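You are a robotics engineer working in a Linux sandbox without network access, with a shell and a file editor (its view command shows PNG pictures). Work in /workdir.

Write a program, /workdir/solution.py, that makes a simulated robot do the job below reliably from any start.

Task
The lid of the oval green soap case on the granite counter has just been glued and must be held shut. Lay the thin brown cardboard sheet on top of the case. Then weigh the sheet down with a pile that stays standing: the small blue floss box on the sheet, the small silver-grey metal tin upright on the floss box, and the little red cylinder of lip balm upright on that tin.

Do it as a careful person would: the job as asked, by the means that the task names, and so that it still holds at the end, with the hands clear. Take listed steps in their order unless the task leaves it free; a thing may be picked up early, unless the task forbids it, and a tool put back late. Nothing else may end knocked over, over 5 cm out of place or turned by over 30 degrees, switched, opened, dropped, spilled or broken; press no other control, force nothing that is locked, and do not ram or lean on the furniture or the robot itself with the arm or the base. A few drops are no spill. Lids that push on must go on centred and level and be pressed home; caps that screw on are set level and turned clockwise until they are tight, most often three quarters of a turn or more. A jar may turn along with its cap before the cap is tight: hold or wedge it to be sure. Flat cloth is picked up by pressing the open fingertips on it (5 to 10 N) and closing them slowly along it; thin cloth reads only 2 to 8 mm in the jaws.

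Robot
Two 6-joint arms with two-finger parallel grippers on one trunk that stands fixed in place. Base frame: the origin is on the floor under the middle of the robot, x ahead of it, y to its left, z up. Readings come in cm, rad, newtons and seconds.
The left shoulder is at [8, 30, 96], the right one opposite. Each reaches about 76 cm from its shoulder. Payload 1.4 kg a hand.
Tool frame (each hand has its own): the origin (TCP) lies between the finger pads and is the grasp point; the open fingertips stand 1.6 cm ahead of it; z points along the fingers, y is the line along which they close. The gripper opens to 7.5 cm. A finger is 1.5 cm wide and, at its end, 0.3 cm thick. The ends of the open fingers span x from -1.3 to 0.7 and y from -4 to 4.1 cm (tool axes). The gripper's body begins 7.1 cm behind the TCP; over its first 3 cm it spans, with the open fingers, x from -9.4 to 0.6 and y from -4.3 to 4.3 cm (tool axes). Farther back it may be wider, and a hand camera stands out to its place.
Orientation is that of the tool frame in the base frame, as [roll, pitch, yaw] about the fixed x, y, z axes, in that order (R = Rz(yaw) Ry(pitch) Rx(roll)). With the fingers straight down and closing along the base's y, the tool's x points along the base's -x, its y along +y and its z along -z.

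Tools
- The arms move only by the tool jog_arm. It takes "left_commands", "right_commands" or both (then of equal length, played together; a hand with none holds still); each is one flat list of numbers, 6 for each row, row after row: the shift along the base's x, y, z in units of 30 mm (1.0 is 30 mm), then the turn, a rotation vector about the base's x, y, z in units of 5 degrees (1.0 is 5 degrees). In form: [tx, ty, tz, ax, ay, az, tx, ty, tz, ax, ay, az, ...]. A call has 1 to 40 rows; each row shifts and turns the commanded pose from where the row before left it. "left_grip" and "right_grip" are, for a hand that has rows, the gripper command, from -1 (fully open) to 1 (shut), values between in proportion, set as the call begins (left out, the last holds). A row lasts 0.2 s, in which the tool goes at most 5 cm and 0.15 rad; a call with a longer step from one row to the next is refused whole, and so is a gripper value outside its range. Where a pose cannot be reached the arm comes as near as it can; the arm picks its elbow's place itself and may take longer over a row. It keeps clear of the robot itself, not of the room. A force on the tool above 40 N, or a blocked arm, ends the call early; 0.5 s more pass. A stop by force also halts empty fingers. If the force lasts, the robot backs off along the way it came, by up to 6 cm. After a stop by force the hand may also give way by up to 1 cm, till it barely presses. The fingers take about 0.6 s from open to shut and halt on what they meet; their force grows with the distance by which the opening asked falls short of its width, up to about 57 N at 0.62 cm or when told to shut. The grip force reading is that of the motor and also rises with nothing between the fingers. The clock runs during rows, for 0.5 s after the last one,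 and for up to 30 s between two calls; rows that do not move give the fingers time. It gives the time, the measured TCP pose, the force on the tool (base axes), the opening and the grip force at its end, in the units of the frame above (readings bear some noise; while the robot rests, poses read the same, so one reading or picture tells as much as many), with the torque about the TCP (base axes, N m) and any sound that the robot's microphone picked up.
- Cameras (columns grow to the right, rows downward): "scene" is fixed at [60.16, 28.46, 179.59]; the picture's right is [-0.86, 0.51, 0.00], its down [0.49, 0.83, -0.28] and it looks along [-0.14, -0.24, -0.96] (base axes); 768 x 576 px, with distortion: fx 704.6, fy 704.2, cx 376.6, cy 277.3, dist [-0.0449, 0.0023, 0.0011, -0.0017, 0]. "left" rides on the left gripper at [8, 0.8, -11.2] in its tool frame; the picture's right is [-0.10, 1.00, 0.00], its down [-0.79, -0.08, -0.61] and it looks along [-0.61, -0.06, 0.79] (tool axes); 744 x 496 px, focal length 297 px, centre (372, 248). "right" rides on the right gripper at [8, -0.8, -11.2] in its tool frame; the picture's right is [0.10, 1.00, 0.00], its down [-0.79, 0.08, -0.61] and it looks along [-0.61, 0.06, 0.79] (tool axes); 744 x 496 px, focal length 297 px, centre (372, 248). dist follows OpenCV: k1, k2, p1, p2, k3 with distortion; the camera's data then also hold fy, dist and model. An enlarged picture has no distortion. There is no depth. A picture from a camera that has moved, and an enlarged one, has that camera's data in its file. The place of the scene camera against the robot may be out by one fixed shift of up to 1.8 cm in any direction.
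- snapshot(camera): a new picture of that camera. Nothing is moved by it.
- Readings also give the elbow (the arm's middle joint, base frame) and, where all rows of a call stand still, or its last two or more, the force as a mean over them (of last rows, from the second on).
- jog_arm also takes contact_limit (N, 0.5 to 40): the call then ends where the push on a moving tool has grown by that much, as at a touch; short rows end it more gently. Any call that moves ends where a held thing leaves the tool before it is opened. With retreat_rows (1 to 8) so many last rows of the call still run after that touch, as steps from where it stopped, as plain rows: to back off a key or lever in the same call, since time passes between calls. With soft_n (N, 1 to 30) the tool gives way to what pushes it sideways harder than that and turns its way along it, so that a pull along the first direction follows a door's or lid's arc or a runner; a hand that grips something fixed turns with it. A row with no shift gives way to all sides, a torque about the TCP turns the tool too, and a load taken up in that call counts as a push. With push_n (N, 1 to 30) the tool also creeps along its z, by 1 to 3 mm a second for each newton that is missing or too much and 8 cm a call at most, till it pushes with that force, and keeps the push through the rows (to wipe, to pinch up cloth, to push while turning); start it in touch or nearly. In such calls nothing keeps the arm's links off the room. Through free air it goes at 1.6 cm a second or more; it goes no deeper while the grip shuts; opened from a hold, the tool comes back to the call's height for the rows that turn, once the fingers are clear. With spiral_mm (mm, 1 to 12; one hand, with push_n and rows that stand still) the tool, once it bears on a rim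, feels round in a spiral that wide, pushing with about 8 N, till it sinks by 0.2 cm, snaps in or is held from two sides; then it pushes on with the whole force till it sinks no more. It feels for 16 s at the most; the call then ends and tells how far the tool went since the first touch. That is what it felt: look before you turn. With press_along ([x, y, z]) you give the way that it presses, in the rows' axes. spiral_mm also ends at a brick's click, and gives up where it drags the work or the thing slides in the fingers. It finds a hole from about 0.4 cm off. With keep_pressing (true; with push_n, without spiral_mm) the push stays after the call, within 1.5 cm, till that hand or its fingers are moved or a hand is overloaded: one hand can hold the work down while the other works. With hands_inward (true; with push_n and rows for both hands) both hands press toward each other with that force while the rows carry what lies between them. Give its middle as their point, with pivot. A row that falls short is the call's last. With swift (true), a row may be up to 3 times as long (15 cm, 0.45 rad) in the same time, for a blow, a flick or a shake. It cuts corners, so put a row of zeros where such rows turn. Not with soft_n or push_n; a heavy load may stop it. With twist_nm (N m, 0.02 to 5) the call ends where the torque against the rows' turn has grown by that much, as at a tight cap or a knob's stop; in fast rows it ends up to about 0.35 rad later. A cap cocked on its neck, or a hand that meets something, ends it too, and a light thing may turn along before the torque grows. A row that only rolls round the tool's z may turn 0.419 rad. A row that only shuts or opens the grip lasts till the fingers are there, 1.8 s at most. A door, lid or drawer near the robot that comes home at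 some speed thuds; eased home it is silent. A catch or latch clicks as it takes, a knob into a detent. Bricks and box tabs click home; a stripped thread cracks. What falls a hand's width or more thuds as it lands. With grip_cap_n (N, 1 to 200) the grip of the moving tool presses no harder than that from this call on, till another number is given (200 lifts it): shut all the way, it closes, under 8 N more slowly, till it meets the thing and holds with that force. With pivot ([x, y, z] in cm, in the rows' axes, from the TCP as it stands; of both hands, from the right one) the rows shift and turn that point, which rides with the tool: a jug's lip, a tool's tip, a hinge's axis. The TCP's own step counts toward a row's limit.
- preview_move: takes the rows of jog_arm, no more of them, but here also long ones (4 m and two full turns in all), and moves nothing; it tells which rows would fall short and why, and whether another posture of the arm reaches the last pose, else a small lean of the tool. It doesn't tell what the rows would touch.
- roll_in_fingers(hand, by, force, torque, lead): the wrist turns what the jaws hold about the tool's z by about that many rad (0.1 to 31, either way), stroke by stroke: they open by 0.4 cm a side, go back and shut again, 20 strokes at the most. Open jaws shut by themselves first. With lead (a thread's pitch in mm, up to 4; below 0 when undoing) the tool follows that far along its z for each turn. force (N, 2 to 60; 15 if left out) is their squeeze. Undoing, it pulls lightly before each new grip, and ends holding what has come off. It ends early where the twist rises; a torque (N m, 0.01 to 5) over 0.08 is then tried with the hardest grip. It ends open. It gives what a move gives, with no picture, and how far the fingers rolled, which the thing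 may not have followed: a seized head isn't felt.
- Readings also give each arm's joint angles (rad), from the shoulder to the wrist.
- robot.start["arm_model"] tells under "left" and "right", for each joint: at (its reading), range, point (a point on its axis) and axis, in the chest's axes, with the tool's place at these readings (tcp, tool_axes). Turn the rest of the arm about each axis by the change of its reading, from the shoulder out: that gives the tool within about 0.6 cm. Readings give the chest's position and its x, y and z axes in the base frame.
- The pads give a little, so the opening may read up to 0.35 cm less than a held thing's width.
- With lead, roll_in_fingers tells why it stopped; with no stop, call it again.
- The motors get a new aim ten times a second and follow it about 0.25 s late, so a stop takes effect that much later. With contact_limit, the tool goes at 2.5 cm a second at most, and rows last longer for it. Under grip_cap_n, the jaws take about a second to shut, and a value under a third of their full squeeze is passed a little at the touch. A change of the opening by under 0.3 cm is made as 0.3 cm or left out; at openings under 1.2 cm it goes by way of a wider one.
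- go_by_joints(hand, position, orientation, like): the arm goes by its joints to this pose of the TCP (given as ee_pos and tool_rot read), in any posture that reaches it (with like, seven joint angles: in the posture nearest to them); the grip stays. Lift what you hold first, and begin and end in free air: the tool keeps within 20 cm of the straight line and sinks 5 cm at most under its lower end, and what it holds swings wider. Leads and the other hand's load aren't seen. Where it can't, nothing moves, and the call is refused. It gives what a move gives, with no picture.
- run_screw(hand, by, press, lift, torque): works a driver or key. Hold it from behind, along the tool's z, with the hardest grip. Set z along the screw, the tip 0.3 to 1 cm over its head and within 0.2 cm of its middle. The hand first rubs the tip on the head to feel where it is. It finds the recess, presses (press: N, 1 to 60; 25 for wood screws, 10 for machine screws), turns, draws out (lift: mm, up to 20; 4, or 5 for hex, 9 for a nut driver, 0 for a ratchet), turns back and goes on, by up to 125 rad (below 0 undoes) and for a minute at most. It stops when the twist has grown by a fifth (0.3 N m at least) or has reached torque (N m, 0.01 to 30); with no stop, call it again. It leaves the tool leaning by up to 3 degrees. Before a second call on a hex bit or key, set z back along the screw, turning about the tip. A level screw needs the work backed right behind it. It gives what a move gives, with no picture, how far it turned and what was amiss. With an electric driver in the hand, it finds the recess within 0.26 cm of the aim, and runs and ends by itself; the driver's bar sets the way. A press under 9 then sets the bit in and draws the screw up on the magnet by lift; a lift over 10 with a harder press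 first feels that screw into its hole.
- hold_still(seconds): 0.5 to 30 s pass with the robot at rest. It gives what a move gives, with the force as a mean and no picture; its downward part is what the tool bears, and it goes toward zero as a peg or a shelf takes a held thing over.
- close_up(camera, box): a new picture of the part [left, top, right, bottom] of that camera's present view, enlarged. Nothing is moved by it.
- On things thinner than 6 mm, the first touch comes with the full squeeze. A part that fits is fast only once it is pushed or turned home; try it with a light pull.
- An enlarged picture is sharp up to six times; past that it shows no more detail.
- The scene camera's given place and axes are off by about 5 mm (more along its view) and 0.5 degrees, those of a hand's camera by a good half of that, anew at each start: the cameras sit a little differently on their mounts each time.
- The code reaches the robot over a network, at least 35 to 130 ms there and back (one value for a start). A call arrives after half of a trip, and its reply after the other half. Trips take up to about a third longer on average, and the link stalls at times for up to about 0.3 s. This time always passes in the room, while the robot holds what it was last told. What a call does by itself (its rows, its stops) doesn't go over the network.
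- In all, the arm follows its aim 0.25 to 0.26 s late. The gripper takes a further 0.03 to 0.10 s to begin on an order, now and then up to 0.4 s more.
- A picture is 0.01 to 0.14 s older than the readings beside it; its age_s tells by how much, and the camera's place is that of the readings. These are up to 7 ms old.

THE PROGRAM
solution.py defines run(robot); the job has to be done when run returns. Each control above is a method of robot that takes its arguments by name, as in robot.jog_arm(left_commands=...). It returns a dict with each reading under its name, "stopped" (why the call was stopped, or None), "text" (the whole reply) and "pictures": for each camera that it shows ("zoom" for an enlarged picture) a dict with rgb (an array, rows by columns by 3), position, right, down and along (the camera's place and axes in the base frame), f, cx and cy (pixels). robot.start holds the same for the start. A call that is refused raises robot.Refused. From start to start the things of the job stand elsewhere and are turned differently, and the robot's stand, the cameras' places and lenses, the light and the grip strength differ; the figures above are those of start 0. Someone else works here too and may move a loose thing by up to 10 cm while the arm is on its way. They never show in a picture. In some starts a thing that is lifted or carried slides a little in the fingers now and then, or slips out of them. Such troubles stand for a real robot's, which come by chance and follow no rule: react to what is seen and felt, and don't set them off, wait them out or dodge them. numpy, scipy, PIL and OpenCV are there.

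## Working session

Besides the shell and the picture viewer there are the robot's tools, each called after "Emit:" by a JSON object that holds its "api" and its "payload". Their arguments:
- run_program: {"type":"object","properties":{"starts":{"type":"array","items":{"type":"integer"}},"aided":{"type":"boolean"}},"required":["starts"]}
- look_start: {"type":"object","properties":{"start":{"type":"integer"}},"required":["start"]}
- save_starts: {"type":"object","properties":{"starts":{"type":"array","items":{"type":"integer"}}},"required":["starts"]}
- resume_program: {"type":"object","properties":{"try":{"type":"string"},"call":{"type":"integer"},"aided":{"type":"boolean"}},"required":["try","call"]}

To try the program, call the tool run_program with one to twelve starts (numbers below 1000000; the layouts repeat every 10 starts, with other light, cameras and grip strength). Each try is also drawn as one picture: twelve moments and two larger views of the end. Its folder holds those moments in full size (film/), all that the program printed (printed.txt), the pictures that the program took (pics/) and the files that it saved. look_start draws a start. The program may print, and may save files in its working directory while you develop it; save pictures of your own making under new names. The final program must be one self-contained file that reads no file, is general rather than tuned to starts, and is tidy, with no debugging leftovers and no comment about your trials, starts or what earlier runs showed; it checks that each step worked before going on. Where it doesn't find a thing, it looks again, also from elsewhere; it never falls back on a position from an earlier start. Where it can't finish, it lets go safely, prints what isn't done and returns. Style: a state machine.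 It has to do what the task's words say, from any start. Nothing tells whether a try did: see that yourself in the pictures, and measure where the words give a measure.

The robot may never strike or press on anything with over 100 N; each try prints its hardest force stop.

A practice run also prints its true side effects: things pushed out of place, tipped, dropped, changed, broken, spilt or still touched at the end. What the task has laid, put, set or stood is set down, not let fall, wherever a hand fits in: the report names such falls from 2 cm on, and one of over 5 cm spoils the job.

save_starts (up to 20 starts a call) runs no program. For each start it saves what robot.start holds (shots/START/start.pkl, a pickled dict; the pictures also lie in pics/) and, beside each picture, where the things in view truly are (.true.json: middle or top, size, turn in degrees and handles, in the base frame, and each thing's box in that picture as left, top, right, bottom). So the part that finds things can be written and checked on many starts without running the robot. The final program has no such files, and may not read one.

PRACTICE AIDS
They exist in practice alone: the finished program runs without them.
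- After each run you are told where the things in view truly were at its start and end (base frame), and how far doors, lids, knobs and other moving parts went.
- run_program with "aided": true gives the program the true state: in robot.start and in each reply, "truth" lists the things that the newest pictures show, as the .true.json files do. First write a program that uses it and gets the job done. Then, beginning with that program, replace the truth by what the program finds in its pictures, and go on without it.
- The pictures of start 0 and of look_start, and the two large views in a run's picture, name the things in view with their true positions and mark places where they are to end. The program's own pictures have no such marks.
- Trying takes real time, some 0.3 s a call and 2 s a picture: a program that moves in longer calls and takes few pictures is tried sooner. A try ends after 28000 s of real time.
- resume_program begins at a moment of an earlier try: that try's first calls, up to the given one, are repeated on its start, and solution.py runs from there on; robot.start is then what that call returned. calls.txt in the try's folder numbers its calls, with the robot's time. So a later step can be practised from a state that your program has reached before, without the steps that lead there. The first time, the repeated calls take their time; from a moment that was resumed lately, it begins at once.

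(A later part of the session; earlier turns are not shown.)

```bash
cd /workdir && cat src/20_vision.py src/30_counter.py
```

```text
# ---------------------------------------------------------------- pictures

def white_balanced(image):
    """The image with the colour cast taken out that its pale tiles show."""
    pixels = image[::4, ::4].reshape(-1, 3)
    top = pixels.max(1)
    pale = (top > 120) & (top < 250) & (pixels.min(1) > 0.75 * top)
    if pale.mean() < 0.08:
        return image
    cast = np.median(pixels[pale] / top[pale, None], axis=0)
    return image * (cast.mean() / cast)


class View:
    """A picture, without distortion, and the pose of the camera that took it."""

    def __init__(self, picture):
        axes = Rotation.from_matrix(np.c_[picture["right"], picture["down"], picture["along"]]).as_matrix()
        self.pose = Pose(np.array(picture["position"], float), axes)
        self.K = np.array([[picture["f"], 0, picture["cx"] - 0.5],
                           [0, picture.get("fy", picture["f"]), picture["cy"] - 0.5], [0, 0, 1]])
        self.rgb = np.ascontiguousarray(picture["rgb"])
        if np.any(picture.get("dist", 0)):
            self.rgb = cv2.undistort(self.rgb, self.K, np.array(picture["dist"], float))
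        self.size = self.rgb.shape[1::-1]
        self.smooth = white_balanced(cv2.GaussianBlur(self.rgb.astype(np.float32), (0, 0), 0.7))
        self.colours = {}

    def colour(self, test):
        if test not in self.colours:
            self.colours[test] = test(*cv2.split(self.smooth)).astype(np.float32)
        return self.colours[test]

    def project(self, points):
        seen = (points - self.pose.p) @ self.pose.R @ self.K.T
        return seen[..., :2] / np.maximum(seen[..., 2:], 1.0)

    def shows(self, pixels, border=3):
        return np.all((pixels > border) & (pixels < np.array(self.size) - 1 - border), axis=-1)

    def rays(self, pixels):
        return (pixels - self.K[:2, 2]) / np.diag(self.K)[:2] @ self.pose.R[:, :2].T + self.pose.R[:, 2]

    def on_level(self, pixels, z):
        rays = self.rays(pixels)
        return self.pose.p + rays * ((z - self.pose.p[2]) / rays[:, 2:])


def sample(image, pixels):
    """Image values at a two-dimensional array of pixels."""
    pixels = pixels.astype(np.float32)
    return cv2.remap(image, pixels[..., 0], pixels[..., 1], cv2.INTER_LINEAR, borderMode=cv2.BORDER_REPLICATE)


def hidden(view, points, blockers):
    out = ~view.shows(view.project(points))
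    for solid, pose in blockers:
        local = pose.inverse()
        out |= solid.hides(local(view.pose.p), local(points))
    return out


def outline(view, solid, pose, count=140):
    """Evenly spaced points of a body's outline in a view, with their outward directions in the picture."""
    corners = pose(solid.corners)
    pixels = view.project(corners)
    order = cv2.convexHull(pixels.astype(np.float32), returnPoints=False)[:, 0]
    corners, pixels = corners[order], pixels[order]
    edges = np.roll(pixels, -1, 0) - pixels
    lengths = np.linalg.norm(edges, axis=1) + 1e-9
    ends = np.cumsum(lengths)
    along = (np.arange(count) + 0.5) * ends[-1] / count
    k = np.searchsorted(ends, along)
    share = 1 - (ends[k] - along) / lengths[k]
    points = corners[k] + share[:, None] * (np.roll(corners, -1, 0) - corners)[k]
    return points, (edges[:, ::-1] * [1, -1] / lengths[:, None])[k]


def edge_profiles(view, colour, pixels, normals, offsets):
    """How much each place along each normal looks like the edge of something of that colour."""
    at = pixels[:, None] + offsets[:, None] * normals[:, None]
    across = normals[:, None]
    along = across[..., ::-1] * [1, -1]
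    step = sum(sample(view.smooth, at + 0.7 * across + k * along) - sample(view.smooth, at - 0.7 * across + k * along)
               for k in (-1.2, 0, 1.2)) / 3
    strength = np.linalg.norm(step, axis=-1)
    inside, outside = (sample(view.colour(colour), at + k * across) for k in (-2.5, 2.5))
    return strength, strength / (strength + 20) * (0.2 + 0.8 * inside) * (1 - 0.7 * outside)


def patches(view, thing, pose):
    """The coloured patches by which a thing is known from where the view is taken."""
    eye = pose.inverse()(view.pose.p) - thing.solid.middle
    return thing.top if eye[2] > 0.75 * np.linalg.norm(eye) else thing.side


def coverage(view, solid, colour, pose, blockers):
    """The colour at the visible ones of 160 points spread over a silhouette."""
    rim, _ = outline(view, solid, pose, 40)
    middle = pose(solid.middle)
    points = np.concatenate([middle + k * (rim - middle) for k in (0.25, 0.5, 0.7, 0.85)])
    return sample(view.colour(colour), view.project(points)[None])[0][~hidden(view, points, blockers)]


class Fit(namedtuple("Fit", "pose edge colour visible")):
    """A pose, and the shares of its visible outline on edges, of its visible area in colour, and of its area in view."""

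    @property
    def good(self):
        return self.edge > 0.4 and self.colour > 0.4 and self.visible > 0.25

    @property
    def gone(self):
        return self.visible > 0.5 and (self.colour < 0.35 or self.edge < 0.2)


def freedom(shift, turn=(0, 0, 0), axes=np.eye(3)):
    """Twists, as columns, by which a pose is uncertain: so much along and about each of the given axes."""
    twists = np.kron(np.eye(2), axes) * np.r_[shift, turn]
    return twists[:, np.any(twists, axis=0)]


def fit_outline(group, views, free, blockers=()):
    """Move a group of (thing, pose) as one, by up to 2.5 times `free`, till its outlines lie on edges in the views.

    `blockers` are the other (solid, pose) pairs that may hide it. The fit tells the pose of the first thing.
    """
    guess = group[0][1]
    rng = np.random.default_rng(0)
    amount, edge = np.zeros(free.shape[1]), 0.0

    def sights(anchor):
        placed = [(thing, anchor @ guess.inverse() @ pose) for thing, pose in group]
        for view in views:
            for thing, pose in placed:
                others = [(other.solid, at) for other, at in placed if other is not thing] + list(blockers)
                for solid, colour in patches(view, thing, pose):
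                    yield view, solid, colour, pose, others

    for scope in (2.5, 0.8, 0, 0, 0):
        anchor = guess.twisted(free @ amount)
        rates, lines = [], []
        for view, solid, colour, pose, others in sights(anchor):
            points, normals = outline(view, solid, pose)
            visible = ~hidden(view, points, others)
            points, normals = points[visible], normals[visible]
            if len(points):
                pixels = view.project(points)
                moved = points + 0.01 * (free[:3].T[:, None] + np.cross(free[3:].T[:, None], points - anchor.p))
                rates.append(100 * np.einsum("kni,ni->nk", view.project(moved) - pixels, normals))
                lines.append((view, colour, pixels, normals))
        if sum(map(len, rates)) < 15:
            return Fit(guess, 0.0, 0.0, 0.0)
        rates = np.concatenate(rates)
        reach = np.ceil(min(80, 2.5 + scope * np.linalg.norm(rates, axis=1).max()))
        offsets = np.arange(-reach, reach + 0.1, 0.5)
        strength, score = map(np.concatenate, zip(*(edge_profiles(*line, offsets) for line in lines)))
        if scope:
            amount = amount + coarse_step(score, rates, reach, scope, amount, rng)
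        else:
            step, edge = fine_step(strength, score, rates, offsets, amount)
            amount = amount + step
    anchor = guess.twisted(free @ amount)
    seen = [coverage(*sight) for sight in sights(anchor)]
    colours = np.concatenate(seen)
    return Fit(anchor, edge, colours.sum() / max(len(colours), 1), max(map(len, seen)) / 160)


def coarse_step(score, rates, reach, scope, amount, rng):
    """Random search, narrowing round the best trials, for the step that puts most outline points on edges."""
    rows, size = np.arange(len(rates)), rates.shape[1]
    trials = rng.uniform(-scope, scope, (3000, size))
    for blur in (0.25, 0.12, 0.05, 0.02):
        width = np.clip(blur * reach, 1.0, 8.0)
        soft = cv2.GaussianBlur(cv2.dilate(score, np.ones((1, int(width) | 1))), (0, 1), width)
        index = np.clip(np.rint(2 * (trials @ rates.T + reach)).astype(int), 0, score.shape[1] - 1)
        merit = soft[rows, index].mean(1) - 0.002 * ((trials + amount) ** 2).sum(1)
        best = trials[np.argsort(-merit)[:40]]
        trials = np.repeat(best, 40, 0) + rng.normal(0, 0.6 * blur * scope, (1600, size))
        trials[:40] = best
    return best[0]


def fine_step(strength, score, rates, offsets, amount):
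    """Robust least-squares step onto the nearest edges, and the share of the outline that then lies on one."""
    rows = np.arange(len(rates))
    peak = np.clip(score.argmax(1), 2, len(offsets) - 3)
    around = peak[:, None] + np.arange(-2, 3)
    near = strength[rows[:, None], around]
    near = near - near.min(1, keepdims=True) + 1e-6
    target = (near * offsets[around]).sum(1) / near.sum(1)
    found, step = score[rows, peak], np.zeros_like(amount)
    for _ in range(4):
        weighted = rates.T * found / (1 + (target - rates @ step) ** 2 / 0.5)
        step = np.linalg.solve(weighted @ rates + np.eye(len(amount)), weighted @ target - amount)
    return step, np.mean((found > 0.12) & (np.abs(target - rates @ step) < 1.2))


def contrast(view, thing, pose):
    """Share of the right colour within a thing's patches, less that in a band round them."""
    band = max(2, int(0.8 * view.K[0, 0] / np.linalg.norm(pose.p - view.pose.p)))
    merits = []
    for solid, colour in patches(view, thing, pose):
        hull = cv2.convexHull(view.project(pose(solid.corners)).astype(np.float32))[:, 0]
        low = np.maximum(hull.min(0).astype(int) - band, 0)
        high = np.minimum(hull.max(0).astype(int) + band + 1, view.size)
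        if np.any(high - low < 3):
            return -1.0
        inside = np.zeros((high - low)[::-1], np.uint8)
        cv2.fillConvexPoly(inside, np.rint(4 * (hull - low)).astype(np.int32), 1, shift=2)
        ring = cv2.dilate(inside, np.ones((2 * band + 1,) * 2, np.uint8)) - inside
        patch = view.colour(colour)[low[1]:high[1], low[0]:high[0]]
        merits.append((patch * inside).sum() / max(cv2.contourArea(hull), inside.sum(), 1) - cv2.mean(patch, ring)[0])
    return (min(merits) + np.mean(merits)) / 2


def candidates(view, thing, spots, rest, period, count=3):
    """The best few poses of a thing that rests as `rest` does, turned about the vertical, at one of `spots`."""
    solid, colour = patches(view, thing, standing(np.median(spots, axis=0)) @ rest)[0]
    middle = rest(solid.middle)
    pixels = view.project(spots + UP * middle[2])
    scale = solid.radius * view.K[0, 0] / np.median(np.linalg.norm(spots - view.pose.p, axis=1))
    inner, outer = (sample(cv2.GaussianBlur(view.colour(colour), (0, 0), k * scale), pixels[None])[0]
                    for k in (0.35, 1.0))
    promise = np.where(view.shows(pixels), inner - 0.7 * outer, -1)
    centred = rest.shifted(-middle * [1, 1, 0])
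    yaws = np.arange(0, period - 0.01, 15 * DEG) if period else [0.0]
    poses = [standing(spot, yaw) @ centred for spot in spots[np.argsort(-promise)[:120]] for yaw in yaws]
    out = []
    for merit, k in sorted(((contrast(view, thing, pose), k) for k, pose in enumerate(poses)), reverse=True):
        if merit < 0.2 or len(out) == count:
            break
        if all(np.linalg.norm(poses[k].p - other.p) > 3 for other in out):
            out.append(poses[k])
    return out


# ---------------------------------------------------------------- the counter

def best_run(values):
    """The stretch of values with the largest sum."""
    sums = np.r_[0, np.cumsum(values)]
    stop = np.argmax(sums - np.minimum.accumulate(sums))
    return slice(np.argmin(sums[:stop + 1]), stop)


class Counter:
    """The counter top: its edges, a map of its granite, and the basin and clutter on it."""

    CELL = 0.08
    THICKNESS = 3.0

    def __init__(self, views, height, low, high):
        """Map the level `height` between the corners `low` and `high`; later views are laid over earlier ones."""
        self.z, self.origin = height, np.array(low, float)
        self.cells = tuple(((np.array(high) - low) / self.CELL).astype(int))
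        image = np.zeros((*self.cells[::-1], 3), np.float32)
        for view in views:
            seen = self.from_above(view, np.ones(view.rgb.shape[:2], np.float32)) > 0.999
            image[seen] = self.from_above(view, view.rgb)[seen]
        self.grey = cv2.cvtColor(image, cv2.COLOR_RGB2GRAY)
        self.granite = self.find_granite(self.from_above(views[0], views[0].smooth))
        if self.granite.sum() * self.CELL ** 2 < 200:
            raise Trouble("the counter is not in view")
        front = best_run(self.granite.sum(0) * self.CELL - 8).start
        rows = best_run(self.granite[:, front:front + int(35 / self.CELL)].sum(1) * self.CELL - 5)
        self.front, self.right = self.origin + self.CELL * np.array([front, rows.start])
        self.left = self.origin[1] + self.CELL * rows.stop
        self.corner = standing([self.front, self.right, self.z])
        self.slab = block((0, 90), (0, 90), (-self.THICKNESS, 0))
        self.granite &= self.on_top(self.grid(), 0.0)
        self.basin = self.find_basin()
        self.clutter = np.full(self.granite.shape, np.inf, np.float32)

    def homography(self, view):
        """From cells of the map to pixels of the view."""
        corner = np.r_[self.origin, self.z] - view.pose.p
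        return view.K @ view.pose.R.T @ np.c_[[self.CELL, 0, 0], [0, self.CELL, 0], corner]

    def from_above(self, view, image):
        flags = cv2.INTER_LINEAR | cv2.WARP_INVERSE_MAP
        return cv2.warpPerspective(image, self.homography(view), self.cells, flags=flags)

    def disc(self, diameter):
        return cv2.getStructuringElement(cv2.MORPH_ELLIPSE, (int(diameter / self.CELL) | 1,) * 2)

    def find_granite(self, image):
        """Mask of the brown, speckled parts of the map that hang together."""
        def blur(values, width):
            return cv2.GaussianBlur(values, (0, 0), width / self.CELL)

        slope = np.array(np.gradient(np.log(blur(self.grey, 0.15) + 25), self.CELL))
        slope /= np.maximum(1, np.linalg.norm(slope, axis=0) / 0.5)
        xx, xy, yy = (blur(slope[i] * slope[j], 0.6) for i, j in ((0, 0), (0, 1), (1, 1)))
        weakest = np.sqrt(np.maximum((xx + yy) / 2 - np.hypot((xx - yy) / 2, xy), 0))
        brown = is_granite(*cv2.split(blur(image, 0.4))) > 0.2
        mask = cv2.morphologyEx(((weakest > 0.19) & brown).astype(np.uint8), cv2.MORPH_CLOSE, self.disc(0.8))
        mask = cv2.morphologyEx(mask, cv2.MORPH_OPEN, self.disc(2.2))
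        _, labels, stats, _ = cv2.connectedComponentsWithStats(mask)
        large = np.nonzero(stats[:, cv2.CC_STAT_AREA] * self.CELL ** 2 > 25)[0][1:]
        return np.isin(labels, large).astype(np.uint8)

    def fit_edges(self, view, known):
        """Sharpen the front and right edges, where none of the `known` (thing, pose) pairs hides them."""
        far = [block((x, 200), (y, 200), (-5, 1)) for x, y in ((25, -20), (-20, self.left - self.right - 5))]
        blockers = [(part, self.corner) for part in far] + [(thing.solid, pose) for thing, pose in known]
        slab = make_thing("counter", block((0, 40), (0, 60), (-self.THICKNESS, 0)), is_granite, 0)
        self.corner = fit_outline([(slab, self.corner)], [view], freedom((0.6, 0.6, 0), (0, 0, 0.006)), blockers).pose
        self.front, self.right = self.corner.p[:2]

    def find_basin(self):
        """Middle and radius of the wide round gap in the granite that has the longest rim."""
        rim = self.grid()[self.granite > cv2.erode(self.granite, None)][::8]
        middles = self.grid(6)[self.granite[::6, ::6] == 0]
        middles = middles[self.on_top(middles, 10.0)]
        distances = cdist(middles, rim)
        radii = distances.min(1)
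        best = np.argmax((distances < radii[:, None] + 0.8).sum(1) * (radii > 10))
        return middles[best, :2], radii[best]

    def grid(self, step=1):
        columns, rows = np.meshgrid(*(np.arange(0, n, step) for n in self.cells))
        return np.dstack([self.origin + self.CELL * np.dstack([columns, rows]), np.full(rows.shape, self.z)])

    def on_top(self, points, margin):
        x, y = points[..., 0], points[..., 1]
        return (x > self.front + margin) & (y > self.right + margin) & (y < self.left - margin)

    def from_basin(self, points):
        middle, radius = self.basin
        return np.linalg.norm(points[..., :2] - middle, axis=-1) - radius

    def spots(self):
        """Places, close together, at which something may stand."""
        points = self.grid(8).reshape(-1, 3)
        return points[self.on_top(points, -1.0) & (self.from_basin(points) > 0) & (self.from_clutter(points) > 1.0)]

    def note_clutter(self, view, known):
        """Whatever stands on the counter, apart from the `known` (thing, pose) pairs, is kept clear of."""
        cover = np.zeros(view.rgb.shape[:2], np.uint8)
        for thing, pose in known:
            cv2.fillConvexPoly(cover, cv2.convexHull(view.project(pose(thing.solid.corners)).astype(np.int32)), 1)
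        free = cv2.dilate(self.from_above(view, cover), self.disc(3.0)) | self.granite
        grid = self.grid()
        clutter = ((free == 0) & self.on_top(grid, 0.5) & (self.from_basin(grid) > 1.0)).astype(np.uint8)
        clutter = cv2.morphologyEx(clutter, cv2.MORPH_OPEN, self.disc(3.0))
        self.clutter = cv2.distanceTransform(1 - clutter, cv2.DIST_L2, 5) * self.CELL

    def from_clutter(self, points):
        cell = np.clip(np.rint((points[..., :2] - self.origin) / self.CELL).astype(int), 0, np.array(self.cells) - 1)
        return self.clutter[cell[..., 1], cell[..., 0]]

    def place_camera(self, view, blockers, searches):
        """The true pose of a camera that sees the granite and its covariance, or None."""
        view = copy.copy(view)
        grey = cv2.cvtColor(view.rgb, cv2.COLOR_RGB2GRAY).astype(np.float32)
        for search in searches:
            expected, found = self.match_granite(view, grey, blockers, search)
            if len(found) < 20:
                return None
            _, agree = cv2.findHomography(expected, found, cv2.RANSAC, 2.5 if search > 20 else 1.5, maxIters=5000)
            if agree is None or agree.sum() < 20:
                return None
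            agree = agree.ravel() > 0
            points, found, guess = view.on_level(expected[agree], self.z), found[agree], view.pose

            def misses(twist):
                view.pose = guess.twisted(twist)
                return np.r_[(view.project(points) - found).ravel(), twist[:3] / 3, twist[3:] / 0.1]

            solved = least_squares(misses, np.zeros(6), loss="soft_l1")
            view.pose = guess.twisted(solved.x)
        return view.pose, 2.0 * np.linalg.inv(solved.jac.T @ solved.jac)

    def match_granite(self, view, grey, blockers, search):
        """Pixels at which patches of the map are expected in a view, and those at which they are found."""
        (width, height), half_x, half_y = view.size, 12, 8
        homography = self.homography(view)
        fine = cv2.warpPerspective(self.grey, [[3, 0, 1], [0, 3, 1], [0, 0, 1]] @ homography, (3 * width, 3 * height))
        drawn = cv2.resize(fine, view.size, interpolation=cv2.INTER_AREA)
        usable = cv2.warpPerspective(self.granite, homography, view.size, flags=cv2.INTER_NEAREST)
        usable = cv2.erode(usable, np.ones((2 * half_y - 3, 2 * half_x - 3), np.uint8), borderValue=0)
        pixels = np.mgrid[half_x:width - half_x:12, half_y:height - half_y:8].reshape(2, -1).T
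        pixels = pixels[(usable[pixels[:, 1], pixels[:, 0]] > 0) & (view.rays(pixels)[:, 2] < -0.1)]
        expected, found = [], []
        for x, y in pixels[~hidden(view, view.on_level(pixels, self.z), blockers)]:
            left, top = max(0, x - half_x - search), max(0, y - half_y - search)
            match = cv2.matchTemplate(grey[top:y + half_y + search + 1, left:x + half_x + search + 1],
                                      drawn[y - half_y:y + half_y + 1, x - half_x:x + half_x + 1], cv2.TM_CCOEFF_NORMED)
            _, best, _, (i, j) = cv2.minMaxLoc(match)
            if best > 0.55 and 0 < i < match.shape[1] - 1 and 0 < j < match.shape[0] - 1:
                before, after = match[[j, j - 1], [i - 1, i]], match[[j, j + 1], [i + 1, i]]
                between = 0.5 * (before - after) / np.minimum(before + after - 2 * best, -1e-6)
                expected.append((x, y))
                found.append(between + (left + half_x + i, top + half_y + j))
        return np.array(expected, float), np.array(found)
```

```bash
cd /workdir && cat src/40_arm.py
```

```text
# ---------------------------------------------------------------- the arms

WIDEST = 7.5
BLADE = np.array([(0.45, 0, 1.55), (0.45, 0.15, 1.55), (-0.6, 0, 1.55), (-0.6, 0.15, 1.55),
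                  (0.8, 0, -4.9), (0.8, 2, -4.9), (-5.5, 0, -4.9), (-1, 2, -4.9)])
FINGERS = {side: make_thing("finger", Solid(BLADE * [1, side, 1]), is_dark, 0) for side in (1, -1)}
ROOTS = {side: block((-9.4, 0.7), (0, 2.4 * side), (-7.1, -4.9)) for side in (1, -1)}
RAIL = block((-9.4, 0.8), (-4.3, 4.3), (-9, -5))
MOTOR = Solid(lathe(1, 1, [(3, -9), (3.6, -15), (4.2, -18), (4.2, -27)], 8).corners - [4.45, 0, 0])
STALK = block((-1.5, 7.6), (-1.2, 1.2), (-12.4, -11.6))
CAMERA = block((-1, 1), (-1, 1), (-2, 0))
CUBE = block((-1, 1), (-1, 1), (-1, 1)).corners


def gripper(opening):
    """The (solid, pose) pairs of a gripper in its tool frame; the two blades come first."""
    jaws = {side: standing((0, side * opening / 2, 0)) for side in (1, -1)}
    return ([(FINGERS[side].solid, jaw) for side, jaw in jaws.items()]
            + [(ROOTS[side], jaw) for side, jaw in jaws.items()] + [(RAIL, ORIGIN)])


def span(twists):
    """Length of twists, a turn counting as the way of a point 25 cm from its axis."""
    return np.linalg.norm(twists * [1, 1, 1, 25, 25, 25], axis=-1)


def lever(arms):
    """Matrices that carry a twist over to a point that lies `arms` from its origin."""
    out = np.tile(np.eye(6), (*arms.shape[:-1], 1, 1))
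    out[..., :3, 3:] = np.cross(arms[..., None, :], np.eye(3))
    return out


class Chain:
    """An arm's kinematics, and a Kalman filter for how far its tool truly is from where the motors tell."""

    # The causes of that error: shift, turn and scale of the map, offsets of the joints, shift and turn of the tool.
    SPREADS = np.repeat([2.0, 0.5 * DEG, 0.004, 3 * DEG, 0.4, 2 * DEG], [3, 3, 1, 6, 3, 3])
    SCATTER = np.diag(np.repeat([0.1, 0.2 * DEG], 3) ** 2)

    def __init__(self, model, chest):
        self.joints = np.any(model["axis"], axis=1)
        self.zero = np.array(model["at"])[self.joints]
        self.low, self.high = np.array(model["range"])[self.joints].T
        self.points = np.array(model["point"])[self.joints] + chest
        self.axes = np.array(model["axis"])[self.joints]
        self.axes /= np.linalg.norm(self.axes, axis=1, keepdims=True)
        self.tool = Pose(model["tcp"] + chest, Rotation.from_matrix(np.transpose(model["tool_axes"])).as_matrix())
        upper, fore = np.diff(self.points[1:4], axis=0)
        self.low[2] = self.zero[2] - np.arccos(upper @ fore / np.linalg.norm(upper) / np.linalg.norm(fore)) + 0.2
        self.errors, self.doubts = np.zeros(len(self.SPREADS)), np.diag(self.SPREADS ** 2)

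    def nominal(self, postures):
        """Tool poses as the motors tell them, their Jacobians, and the places of the joints."""
        frame, pivots, axes = ORIGIN, [], []
        for point, axis, angles in zip(self.points, self.axes, (postures - self.zero).T):
            turn = rotation(np.multiply.outer(angles, axis))
            frame = frame @ Pose(point - turn @ point, turn)
            pivots.append(frame(point))
            axes.append(frame.R @ axis)
        tool, pivots, axes = frame @ self.tool, np.stack(pivots, -2), np.stack(axes, -2)
        return tool, np.concatenate([np.cross(axes, tool.p[..., None, :] - pivots), axes], -1).swapaxes(-1, -2), pivots

    def causes(self, tool, jacobian):
        """The twist of the tool that each cause of error brings about."""
        arms = tool.p - self.tool.p
        in_tool, scale = np.zeros_like(jacobian), np.zeros_like(jacobian[..., :1])
        in_tool[..., :3, :3] = in_tool[..., 3:, 3:] = tool.R
        scale[..., :3, 0] = arms
        return np.concatenate([lever(arms), scale, jacobian, in_tool], -1)

    def forward(self, postures):
        tool, jacobian, _ = self.nominal(postures)
        return tool.twisted(self.causes(tool, jacobian) @ self.errors)

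    def facing(self, poses):
        """Postures that face an array of poses, from which to solve for them."""
        postures = np.tile([0.0, 0.3, 1.7, 0.3, np.pi / 2, 0.0], (len(poses.p), 1))
        postures[:, 0] = self.axes[0, 2] * heading(poses.p - self.points[0])
        return postures

    def solve(self, poses, seed):
        """Postures for an array of poses, and how far each keeps from the joints' limits (-1: out of reach)."""
        weights = np.array([0.05, 0.05, 0.05, 1, 1, 1])
        postures = np.broadcast_to(seed, (len(poses.p), 6))
        for _ in range(30):
            tool, jacobian, _ = self.nominal(postures)
            miss = tool.twisted(self.causes(tool, jacobian) @ self.errors).twist_to(poses) * weights
            if np.abs(miss).max() < 2e-4:
                break
            jacobian = jacobian * weights[:, None]
            across = jacobian.swapaxes(1, 2)
            step = (across @ np.linalg.solve(jacobian @ across + 1e-3 * np.eye(6), miss[..., None]))[..., 0]
            step /= np.maximum(1, np.abs(step).max(1, keepdims=True) / 0.5)
            postures = np.clip(postures + step, self.low, self.high)
        slack = np.minimum(postures - self.low, self.high - postures).min(1)
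        return postures, np.where(np.abs(miss).max(1) < 3e-3, slack, -1.0)

    def doubt(self, postures):
        """Uncertainty of the true tool pose, as a span."""
        causes = self.causes(*self.nominal(postures)[:2])
        return span(np.sqrt(np.einsum("...ij,jk,...ik->...i", causes, self.doubts, causes)))

    def learn(self, posture, error, covariance):
        """Take in a measured error, unless it is at odds with the earlier ones."""
        causes = self.causes(*self.nominal(posture)[:2])
        surprise = error - causes @ self.errors
        trust = np.linalg.inv(causes @ self.doubts @ causes.T + covariance + self.SCATTER)
        if surprise @ trust @ surprise > 60:
            return False
        gain = self.doubts @ causes.T @ trust
        self.errors = self.errors + gain @ surprise
        self.doubts = self.doubts - gain @ causes @ self.doubts
        return True


class Arm(Chain):
    """One arm of the robot with its gripper and camera."""

    FRICTION = np.array([0.18, 0.36, 0.42, 0.4, 0.28, 0.26]) * DEG

    def __init__(self, robot, side):
        super().__init__(robot.start["arm_model"][side], np.array(robot.start["chest position"]))
        self.robot, self.side = robot, side
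        self.shoulder = self.points[0]
        self.read(robot.start)
        self.stated_mount = self.mount = self.reading.inverse() @ View(robot.start["pictures"][side]).pose
        self.command, self.load = self.reading, None

    def read(self, reply):
        self.posture = np.array(reply[f"{self.side}_joint angles"])[self.joints]
        axes = Rotation.from_euler("xyz", reply[f"{self.side}_tool_rot"]).as_matrix()
        self.reading = Pose(np.array(reply[f"{self.side}_ee_pos"]), axes)
        self.opening = reply[f"{self.side}_grip_width"]

    @property
    def pose(self):
        return self.reading.twisted(self.causes(*self.nominal(self.posture)[:2]) @ self.errors)

    def parts(self, opening):
        return gripper(opening) + [(MOTOR, ORIGIN), (STALK, ORIGIN), (CAMERA, self.mount)]

    def skin(self, opening, load=None):
        """Points on the hand and on a (thing, pose) in it, and the distance that each is to keep from all else."""
        points = np.concatenate([pose(solid.skin) for solid, pose in self.parts(opening)])
        margins = np.where(points[:, 2] > -0.5, 0.4, 0.8)
        if load:
            points = np.r_[points, load[1](load[0].solid.skin)]
        return points, np.r_[margins, np.full(len(points) - len(margins), 0.5)]

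    def held(self):
        return [(self.load[0].solid, self.pose @ self.load[1])] if self.load else []

    def jaws(self):
        """What hides things from the hand's own camera."""
        tool = self.pose
        return [(solid, tool @ pose) for solid, pose in gripper(self.opening)]

    def bulk(self):
        """What hides things from the scene camera."""
        tool, pivots = self.pose, self.nominal(self.posture)[2]
        links = [Solid(np.r_[a + 4.5 * CUBE, b + 4.5 * CUBE]) for a, b in zip(pivots[1:4], pivots[2:5])]
        return [(solid, tool @ pose) for solid, pose in self.parts(self.opening)] + [(link, ORIGIN) for link in links]

    # ---- moving

    def jog(self, twists, **options):
        twists = np.r_[twists, np.zeros((1, 6))]
        for first in range(0, len(twists), 40):
            rows = twists[first:first + 40]
            commands = {f"{self.side}_commands": (rows / np.repeat([3, 5 * DEG], 3)).ravel().tolist()}
            reply = self.robot.jog_arm(**commands, **options)
            self.read(reply)
            fell_short = reply["stopped"] or "out of reach" in reply["text"]
            self.command = self.reading if fell_short else reduce(Pose.twisted, rows, self.command)
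            if reply["stopped"]:
                raise Trouble(f"the {self.side} arm was stopped: {reply['stopped']}")

    def trace(self, postures, step):
        """Postures along straight lines through the given ones, at most `step` apart and closer at both ends."""
        fine = np.concatenate([np.linspace(a, b, 12) for a, b in zip(postures, postures[1:])])
        tools = self.nominal(fine)[0]
        way = np.r_[0, np.cumsum(span(tools.at(np.s_[:-1]).twist_to(tools.at(np.s_[1:]))) + 1e-9)]
        count = np.arange(2 + int(way[-1] / step + min(2.0, way[-1] / step)))
        marks = np.r_[0, np.cumsum(np.minimum(3, 1 + np.minimum(count, count[::-1])))]
        return np.array([np.interp(marks * way[-1] / marks[-1], way, angles) for angles in fine.T]).T

    def follow(self, postures, step):
        """Go through postures, with each joint's command ahead by as much as friction holds the joint back."""
        tool, jacobian, _ = self.nominal(self.posture)
        lag = np.linalg.lstsq(jacobian, self.reading.twist_to(self.command), rcond=1e-3)[0]
        postures, sense, aims = self.trace(postures, step), np.zeros(6), [self.command]
        for before, after in zip(postures, postures[1:]):
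            sense = np.clip(sense + (after - before) / (0.08 * DEG), -1, 1)
            lead = np.where(sense * lag > self.FRICTION, lag, sense * self.FRICTION)
            aims.append(self.nominal(after + lead)[0].twisted(tool.twist_to(self.reading)))
        self.jog([before.twist_to(after) for before, after in zip(aims, aims[1:])])

    def slide(self, twist, step=0.6):
        """Move the tool in a straight line."""
        shares = np.linspace(0, 1, 2 + int(span(twist) / 2))
        poses = self.forward(self.posture).twisted(np.outer(shares, twist))
        self.follow(self.solve(poses, self.posture)[0], step)

    def settle(self, goal, tolerance=0.15, step=0.6):
        """Slide to a pose and take up what the soft joints leave of the way."""
        for _ in range(6):
            twist = self.pose.twist_to(goal)
            if np.abs(twist[:3]).max() < tolerance and np.abs(twist[3:]).max() < 0.1 * tolerance:
                break
            self.slide(twist, step)

    def open(self, opening=WIDEST):
        self.jog(np.zeros((1, 6)), **{f"{self.side}_grip": float(np.clip(1 - 2 * opening / WIDEST, -1, 1))})

    def shut(self, force):
        self.jog(np.zeros((6, 6)), grip_cap_n=force, **{f"{self.side}_grip": 1.0})

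    # ---- seeing

    def look(self):
        view = View(self.robot.snapshot(camera=self.side)["pictures"][self.side])
        self.reading = view.pose @ self.stated_mount.inverse()
        view.pose = self.pose @ self.mount
        return view

    def find_fingers(self):
        """Correct the camera's place on the hand by where it sees the open fingers."""
        views = [View(self.robot.start["pictures"][self.side]), self.look()]
        for view in views:
            view.pose = self.stated_mount
        fingers = [(FINGERS[side], standing((0, side * WIDEST / 2, 0))) for side in (1, -1)]
        fit = fit_outline(fingers, views, freedom([0.3] * 3, [0.005] * 3), gripper(WIDEST)[2:])
        if fit.edge > 0.35:
            self.mount = fingers[0][1] @ fit.pose.inverse() @ self.stated_mount

    def locate(self, view, counter, blockers):
        """Learn from the granite in a view that was just taken where the hand truly is."""
        searches = (60, 12, 4) if self.doubt(self.posture) > 2 else (24, 6) if self.doubt(self.posture) > 0.6 else (10, 4)
        placed = counter.place_camera(view, blockers + self.jaws() + self.held(), searches)
        if placed is None:
            return False
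        camera, covariance = placed
        tool = camera @ self.mount.inverse()
        carry = lever(tool.p - camera.p)
        learnt = self.learn(self.posture, self.reading.twist_to(tool), carry @ covariance @ carry.T)
        view.pose = self.pose @ self.mount
        return learnt
```

```bash
cd /workdir && cat src/50_planning.py
```

```text
# ---------------------------------------------------------------- planning

STANDOFF = 7.0
HOVER = 2.0
CRAMPED = -1.8


class Room:
    """The counter, and the poses of the things that rest on it or on the pile."""

    PLINTH = block((-8, 17), (-42, 42), (78, 85.5))
    CLUTTER_HEIGHT = 20.0

    def __init__(self, counter):
        self.counter, self.poses = counter, {}

    def solids(self, without=()):
        return [(thing.solid, pose) for thing, pose in self.poses.items() if thing not in without]

    def from_things(self, points, without=(), far=6.0):
        out = np.full(points.shape[:-1], far)
        for solid, pose in self.solids(without):
            near = np.linalg.norm(points - pose(solid.middle), axis=-1) < solid.radius + far
            out[near] = np.minimum(out[near], solid.distance(pose.inverse()(points[near])))
        return out

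    def from_furniture(self, points):
        counter = self.counter
        wall = np.maximum(counter.left - points[..., 1], counter.front - 5 - points[..., 0])
        clutter = np.maximum(counter.from_clutter(points), points[..., 2] - counter.z - self.CLUTTER_HEIGHT)
        slab = counter.slab.distance(counter.corner.inverse()(points))
        return np.minimum.reduce([wall, clutter, slab, self.PLINTH.distance(points)])

    def clearance(self, tools, skin, without=()):
        """The room that each point of a hand has to spare at each of an array of tool poses."""
        points, margins = tools(skin[0]), skin[1]
        return np.minimum(self.from_things(points, without), self.from_furniture(points)) - margins

    def having(self, thing, pose):
        """The room as it would be with a thing at another pose, or without it."""
        other = Room(self.counter)
        other.poses = {key: value for key, value in {**self.poses, thing: pose}.items() if value is not None}
        return other

    def free_spots(self, thing, count):
        """Places on the counter at which a thing could stand by itself within easy reach, the best first."""
        counter, spots = self.counter, self.counter.spots()
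        radius = np.hypot(*thing.size[:2]) / 2
        from_edge = np.minimum.reduce([spots[:, 0] - counter.front, spots[:, 1] - counter.right,
                                       counter.from_basin(spots)]) - radius
        from_others = np.minimum.reduce([self.from_things(spots + 2 * UP, [thing], 15.0), counter.left - spots[:, 1],
                                         counter.from_clutter(spots) - 1]) - radius
        merits = (np.minimum(from_others, 7) + np.minimum(from_edge, 2) - 0.3 * (spots[:, 0] - counter.front)
                  + 0.2 * np.minimum(np.linalg.norm(spots - self.poses[CASE].p, axis=1), 25))
        out = []
        for k in np.argsort(-merits):
            if min(from_edge[k], from_others[k]) > 0.7 and all(np.linalg.norm(spots[k] - spot) > 3 for spot in out):
                out.append(spots[k])
        return out[:count]


def route(arm, room, goal, wanted=2.0):
    """Postures by which an arm gets to a goal posture, well clear of everything and with its load kept low."""
    skin = arm.skin(arm.opening, arm.load)
    ends = arm.forward(np.array([arm.posture, goal]))
    spare = room.clearance(ends, skin).min(1)
    lifts, backs = combinations((0, 2, 4, 7, 10, 14), (0, 4, 9))
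    layers = [arm.posture[None]]
    for share in (0, 0.5, 1):
        seed = arm.posture + share * (goal - arm.posture)
        place = ends.p[0] + share * (ends.p[1] - ends.p[0])
        places = place + np.outer(lifts, UP) - np.outer(backs, level(heading(place - arm.shoulder)))
        layers.append(arm.solve(Pose(places, np.tile(arm.forward(seed).R, (len(places), 1, 1))), seed)[0])
    layers.append(goal[None])

    def effort(before, after):
        i, j = combinations(range(len(before)), range(len(after)))
        start, stop = arm.forward(before).at(i), arm.forward(after).at(j)
        cost = span(start.twist_to(stop))
        if arm.load:
            counter, way = room.counter, np.linspace(start.p, stop.p, 5)
            exposed = ~counter.on_top(way, 2.0) | (counter.from_basin(way) < 3.0)
            cost *= 1 + (0.1 * (way[..., 2] - counter.z) + 2.0 * exposed).mean(0)
        return cost.reshape(len(before), -1)

    @cache
    def risk(layer, i, j):
        before, after = layers[layer][i], layers[layer + 1][j]
        length = span(arm.forward(before).twist_to(arm.forward(after)))
        tools = arm.forward(np.linspace(before, after, 2 + int(length / 1.5)))
        away = np.linalg.norm(tools.p[:, None] - ends.p, axis=-1)
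        clear = room.clearance(tools, skin).min(1)
        if np.any(clear < np.minimum(0, (spare - 0.1 + 0.1 * away).min(1))):
            return np.inf
        return 15 * length * np.maximum(np.minimum(wanted, (spare + 0.4 * away).min(1)) - clear, 0).mean()

    efforts = [effort(before, after) for before, after in zip(layers, layers[1:])]
    totals = efforts[0][0, :, None, None] + efforts[1][:, :, None] + efforts[2] + efforts[3][:, 0]
    best, chosen = np.inf, None
    for flat in np.argsort(totals, axis=None):
        cost, nodes = totals.flat[flat], (0, *np.unravel_index(flat, totals.shape), 0)
        if cost > best - 2:
            break
        for layer in (0, 3, 1, 2):
            cost += risk(layer, nodes[layer], nodes[layer + 1]) if cost < best else 0
        if cost < best:
            best, chosen = cost, nodes
    if chosen is None:
        raise Trouble(f"the {arm.side} arm has no clear way")
    return np.array([layer[k] for layer, k in zip(layers, chosen)])


def backed(tools, share=1.0):
    return tools.shifted(-share * STANDOFF * tools.R[..., 2])


def opening_for(thing):
    return 5.0 if thing is SHEET else min(WIDEST, thing.size[0] + 2.4)


def holds(thing):
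    """Tool poses in a thing's frame by which to hold it, in arrays that come to the same once it is held."""
    if thing is SHEET:
        half_x, half_y, half_z = np.array(thing.size) / 2
        edges = [((x, -half_y, half_z), 90 * DEG) for x in (-7.5, -5, 0, 5, 7.5)] + [((-half_x, 0, half_z), 0.0)]
        ends, backs = combinations((0, np.pi), (0.0, 0.3, 0.6))
        for (place, inward), skew, roll in product(edges, (-20, -10, 0, 10, 20), (-90, 90)):
            tools = aimed(place - np.outer(backs, level(inward)), inward + skew * DEG + 0 * ends, 90 * DEG, roll * DEG)
            yield standing((0, 0, 0), ends) @ tools
    else:
        yaws = np.arange(0, 360, 90 if thing.period else 10) * DEG
        for (height, back), pitch in product(thing.grips, np.arange(20, 86, 5) * DEG):
            yield aimed(height * UP - back * level(yaws), yaws, pitch)


def leaned(tools, lean, rise):
    """Tool poses tipped nose down and raised."""
    across = np.cross(UP, level(heading(tools.R[..., 2])))
    return tools.twisted(np.c_[np.outer(rise, UP), across * lean[:, None]])


def leans(thing):
    return np.array([3, 6, 9, 12] if thing is SHEET else [0]) * DEG


def rate(arm, room, thing, tools):
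    """How well an arm can come to each tool pose, work the fingers there and leave; minus infinity: not at all."""
    merits = np.full(len(tools.p), -np.inf)
    skin = arm.skin(opening_for(thing))
    tips = skin[0][:, 2] > -0.5
    askew = 1 - np.cos(heading(tools.p - arm.shoulder) - heading(tools.R[..., 2]))
    live = np.nonzero(askew < 1.2)[0]
    clear = np.full((len(live), len(tips)), np.inf)
    for share in (0, 1, 0.6, 0.3):
        clear = np.minimum(clear, room.clearance(backed(tools.at(live), share), skin, [thing]))
        free = (clear.min(1) > -0.4) & (clear[:, tips].min(1) > -0.1)
        live, clear = live[free], clear[free]
        if not len(live):
            return merits
    tools = tools.at(live)
    postures, slack = arm.solve(tools, arm.facing(tools))
    for other in (backed(tools), tools.shifted(HOVER * UP)):
        slack = np.minimum(slack, arm.solve(other, postures)[1] + 0.05)
    strain = (0.5 * np.exp(-clear[:, tips].min(1) / 0.4) + np.exp(-clear[:, ~tips].min(1) / 0.7)
              + 4 * np.maximum(-clear.min(1), 0) + np.exp(-np.abs(slack) / 0.2) + 0.3 * askew[live])
    merits[live] = np.where(slack > 0.02, -strain, -np.inf)
    return merits


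def best_pick(arm, room, thing, group):
    """Merit, tool pose and hold of the best way to take up a thing by one of a group of holds."""
    k, lean = combinations(range(len(group.p)), leans(thing))
    tools = leaned(room.poses[thing] @ group.at(k), lean, np.minimum(10 * lean, 0.9))
    beyond = np.maximum(np.abs(group.p[k]) - thing.solid.corners.max(0), 0).sum(1)
    merits = rate(arm, room, thing, tools) - 4 * lean - beyond
    best = merits.argmax()
    return merits[best], tools.at(best), group.at(k[best])


def best_place(arm, room, thing, spot, hold):
    """Merit and tool pose of the best way to set a held thing down with its foot on a spot."""
    swing, lean = combinations(np.arange(-50, 51, 10) * DEG, leans(thing))
    yaws = heading(spot - arm.shoulder) + swing - heading(hold.R[:, 2])
    far_edge = 3.5 if spot[2] > room.counter.z + 1 else 7.0
    tools = leaned(standing(spot, yaws) @ hold, lean, (far_edge - hold.p @ hold.R[:, 2]) * np.sin(lean))
    merits = rate(arm, room, thing, tools) - 4 * lean
    return merits.max(), tools.at(merits.argmax())


# `pick` and `place` are poses of the tool, `hold` is its pose in the thing's frame, `spot` the aim for the thing's foot.
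Plan = namedtuple("Plan", "merit arm thing pick hold place spot")


def plan_move(arms, room, thing, spot):
    """The best plan to bring a thing to a spot, or None."""
    best, chosen = -np.inf, None
    for arm, group in product(arms, list(holds(thing))):
        merit, pick, hold = best_pick(arm, room, thing, group)
        if thing is not SHEET:
            merit -= 0.6 * abs(np.pi - hold.tilt - 50 * DEG) + 0.2 * np.hypot(*hold.p[:2])
        if merit > best:
            place_merit, place = best_place(arm, room, thing, spot, hold)
            if merit + place_merit > best:
                best = merit + place_merit
                chosen = Plan(best, arm, thing, pick, hold, place, spot)
    return chosen


def plan_step(arms, room, thing, spot, movable):
    """A plan to bring a thing to its spot or, where that is cramped, to set one of the `movable` things aside first."""
    def merit(plan):
        return plan.merit if plan else -np.inf

    chosen = plan_move(arms, room, thing, spot)
    best = merit(chosen)
    for mover in movable if best < CRAMPED else ():
        if mover is thing or merit(plan_move(arms, room.having(mover, None), thing, spot)) > best + 0.6:
            for aside in room.free_spots(mover, 8):
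                first = plan_move(arms, room, mover, aside)
                if first and 0.5 * first.merit - 0.6 > best:
                    second = plan_move(arms, room.having(mover, first.place @ first.hold.inverse()), thing, spot)
                    if 0.5 * first.merit + merit(second) - 0.4 > best:
                        best, chosen = 0.5 * first.merit + second.merit - 0.4, first
    return chosen


def lift_off(arm, room):
    """The shift that lifts a load and takes it away from whatever stands close by."""
    points, margins = arm.skin(arm.opening, arm.load)
    shifts = np.r_[[(0, 0, 0)], 1.5 * level(np.arange(8) * 45 * DEG)] + HOVER * UP
    way = arm.pose(points) + np.multiply.outer((0.3, 0.6, 1.0), shifts)[:, :, None]
    clear = np.minimum(room.from_things(way) - margins, 1.0).min(-1).sum(0)
    crowded = (room.from_furniture(way[-1]) - margins).min(-1) < 0
    return shifts[np.argmax(clear - 5 * crowded - 0.2 * np.linalg.norm(shifts, axis=1))]
```

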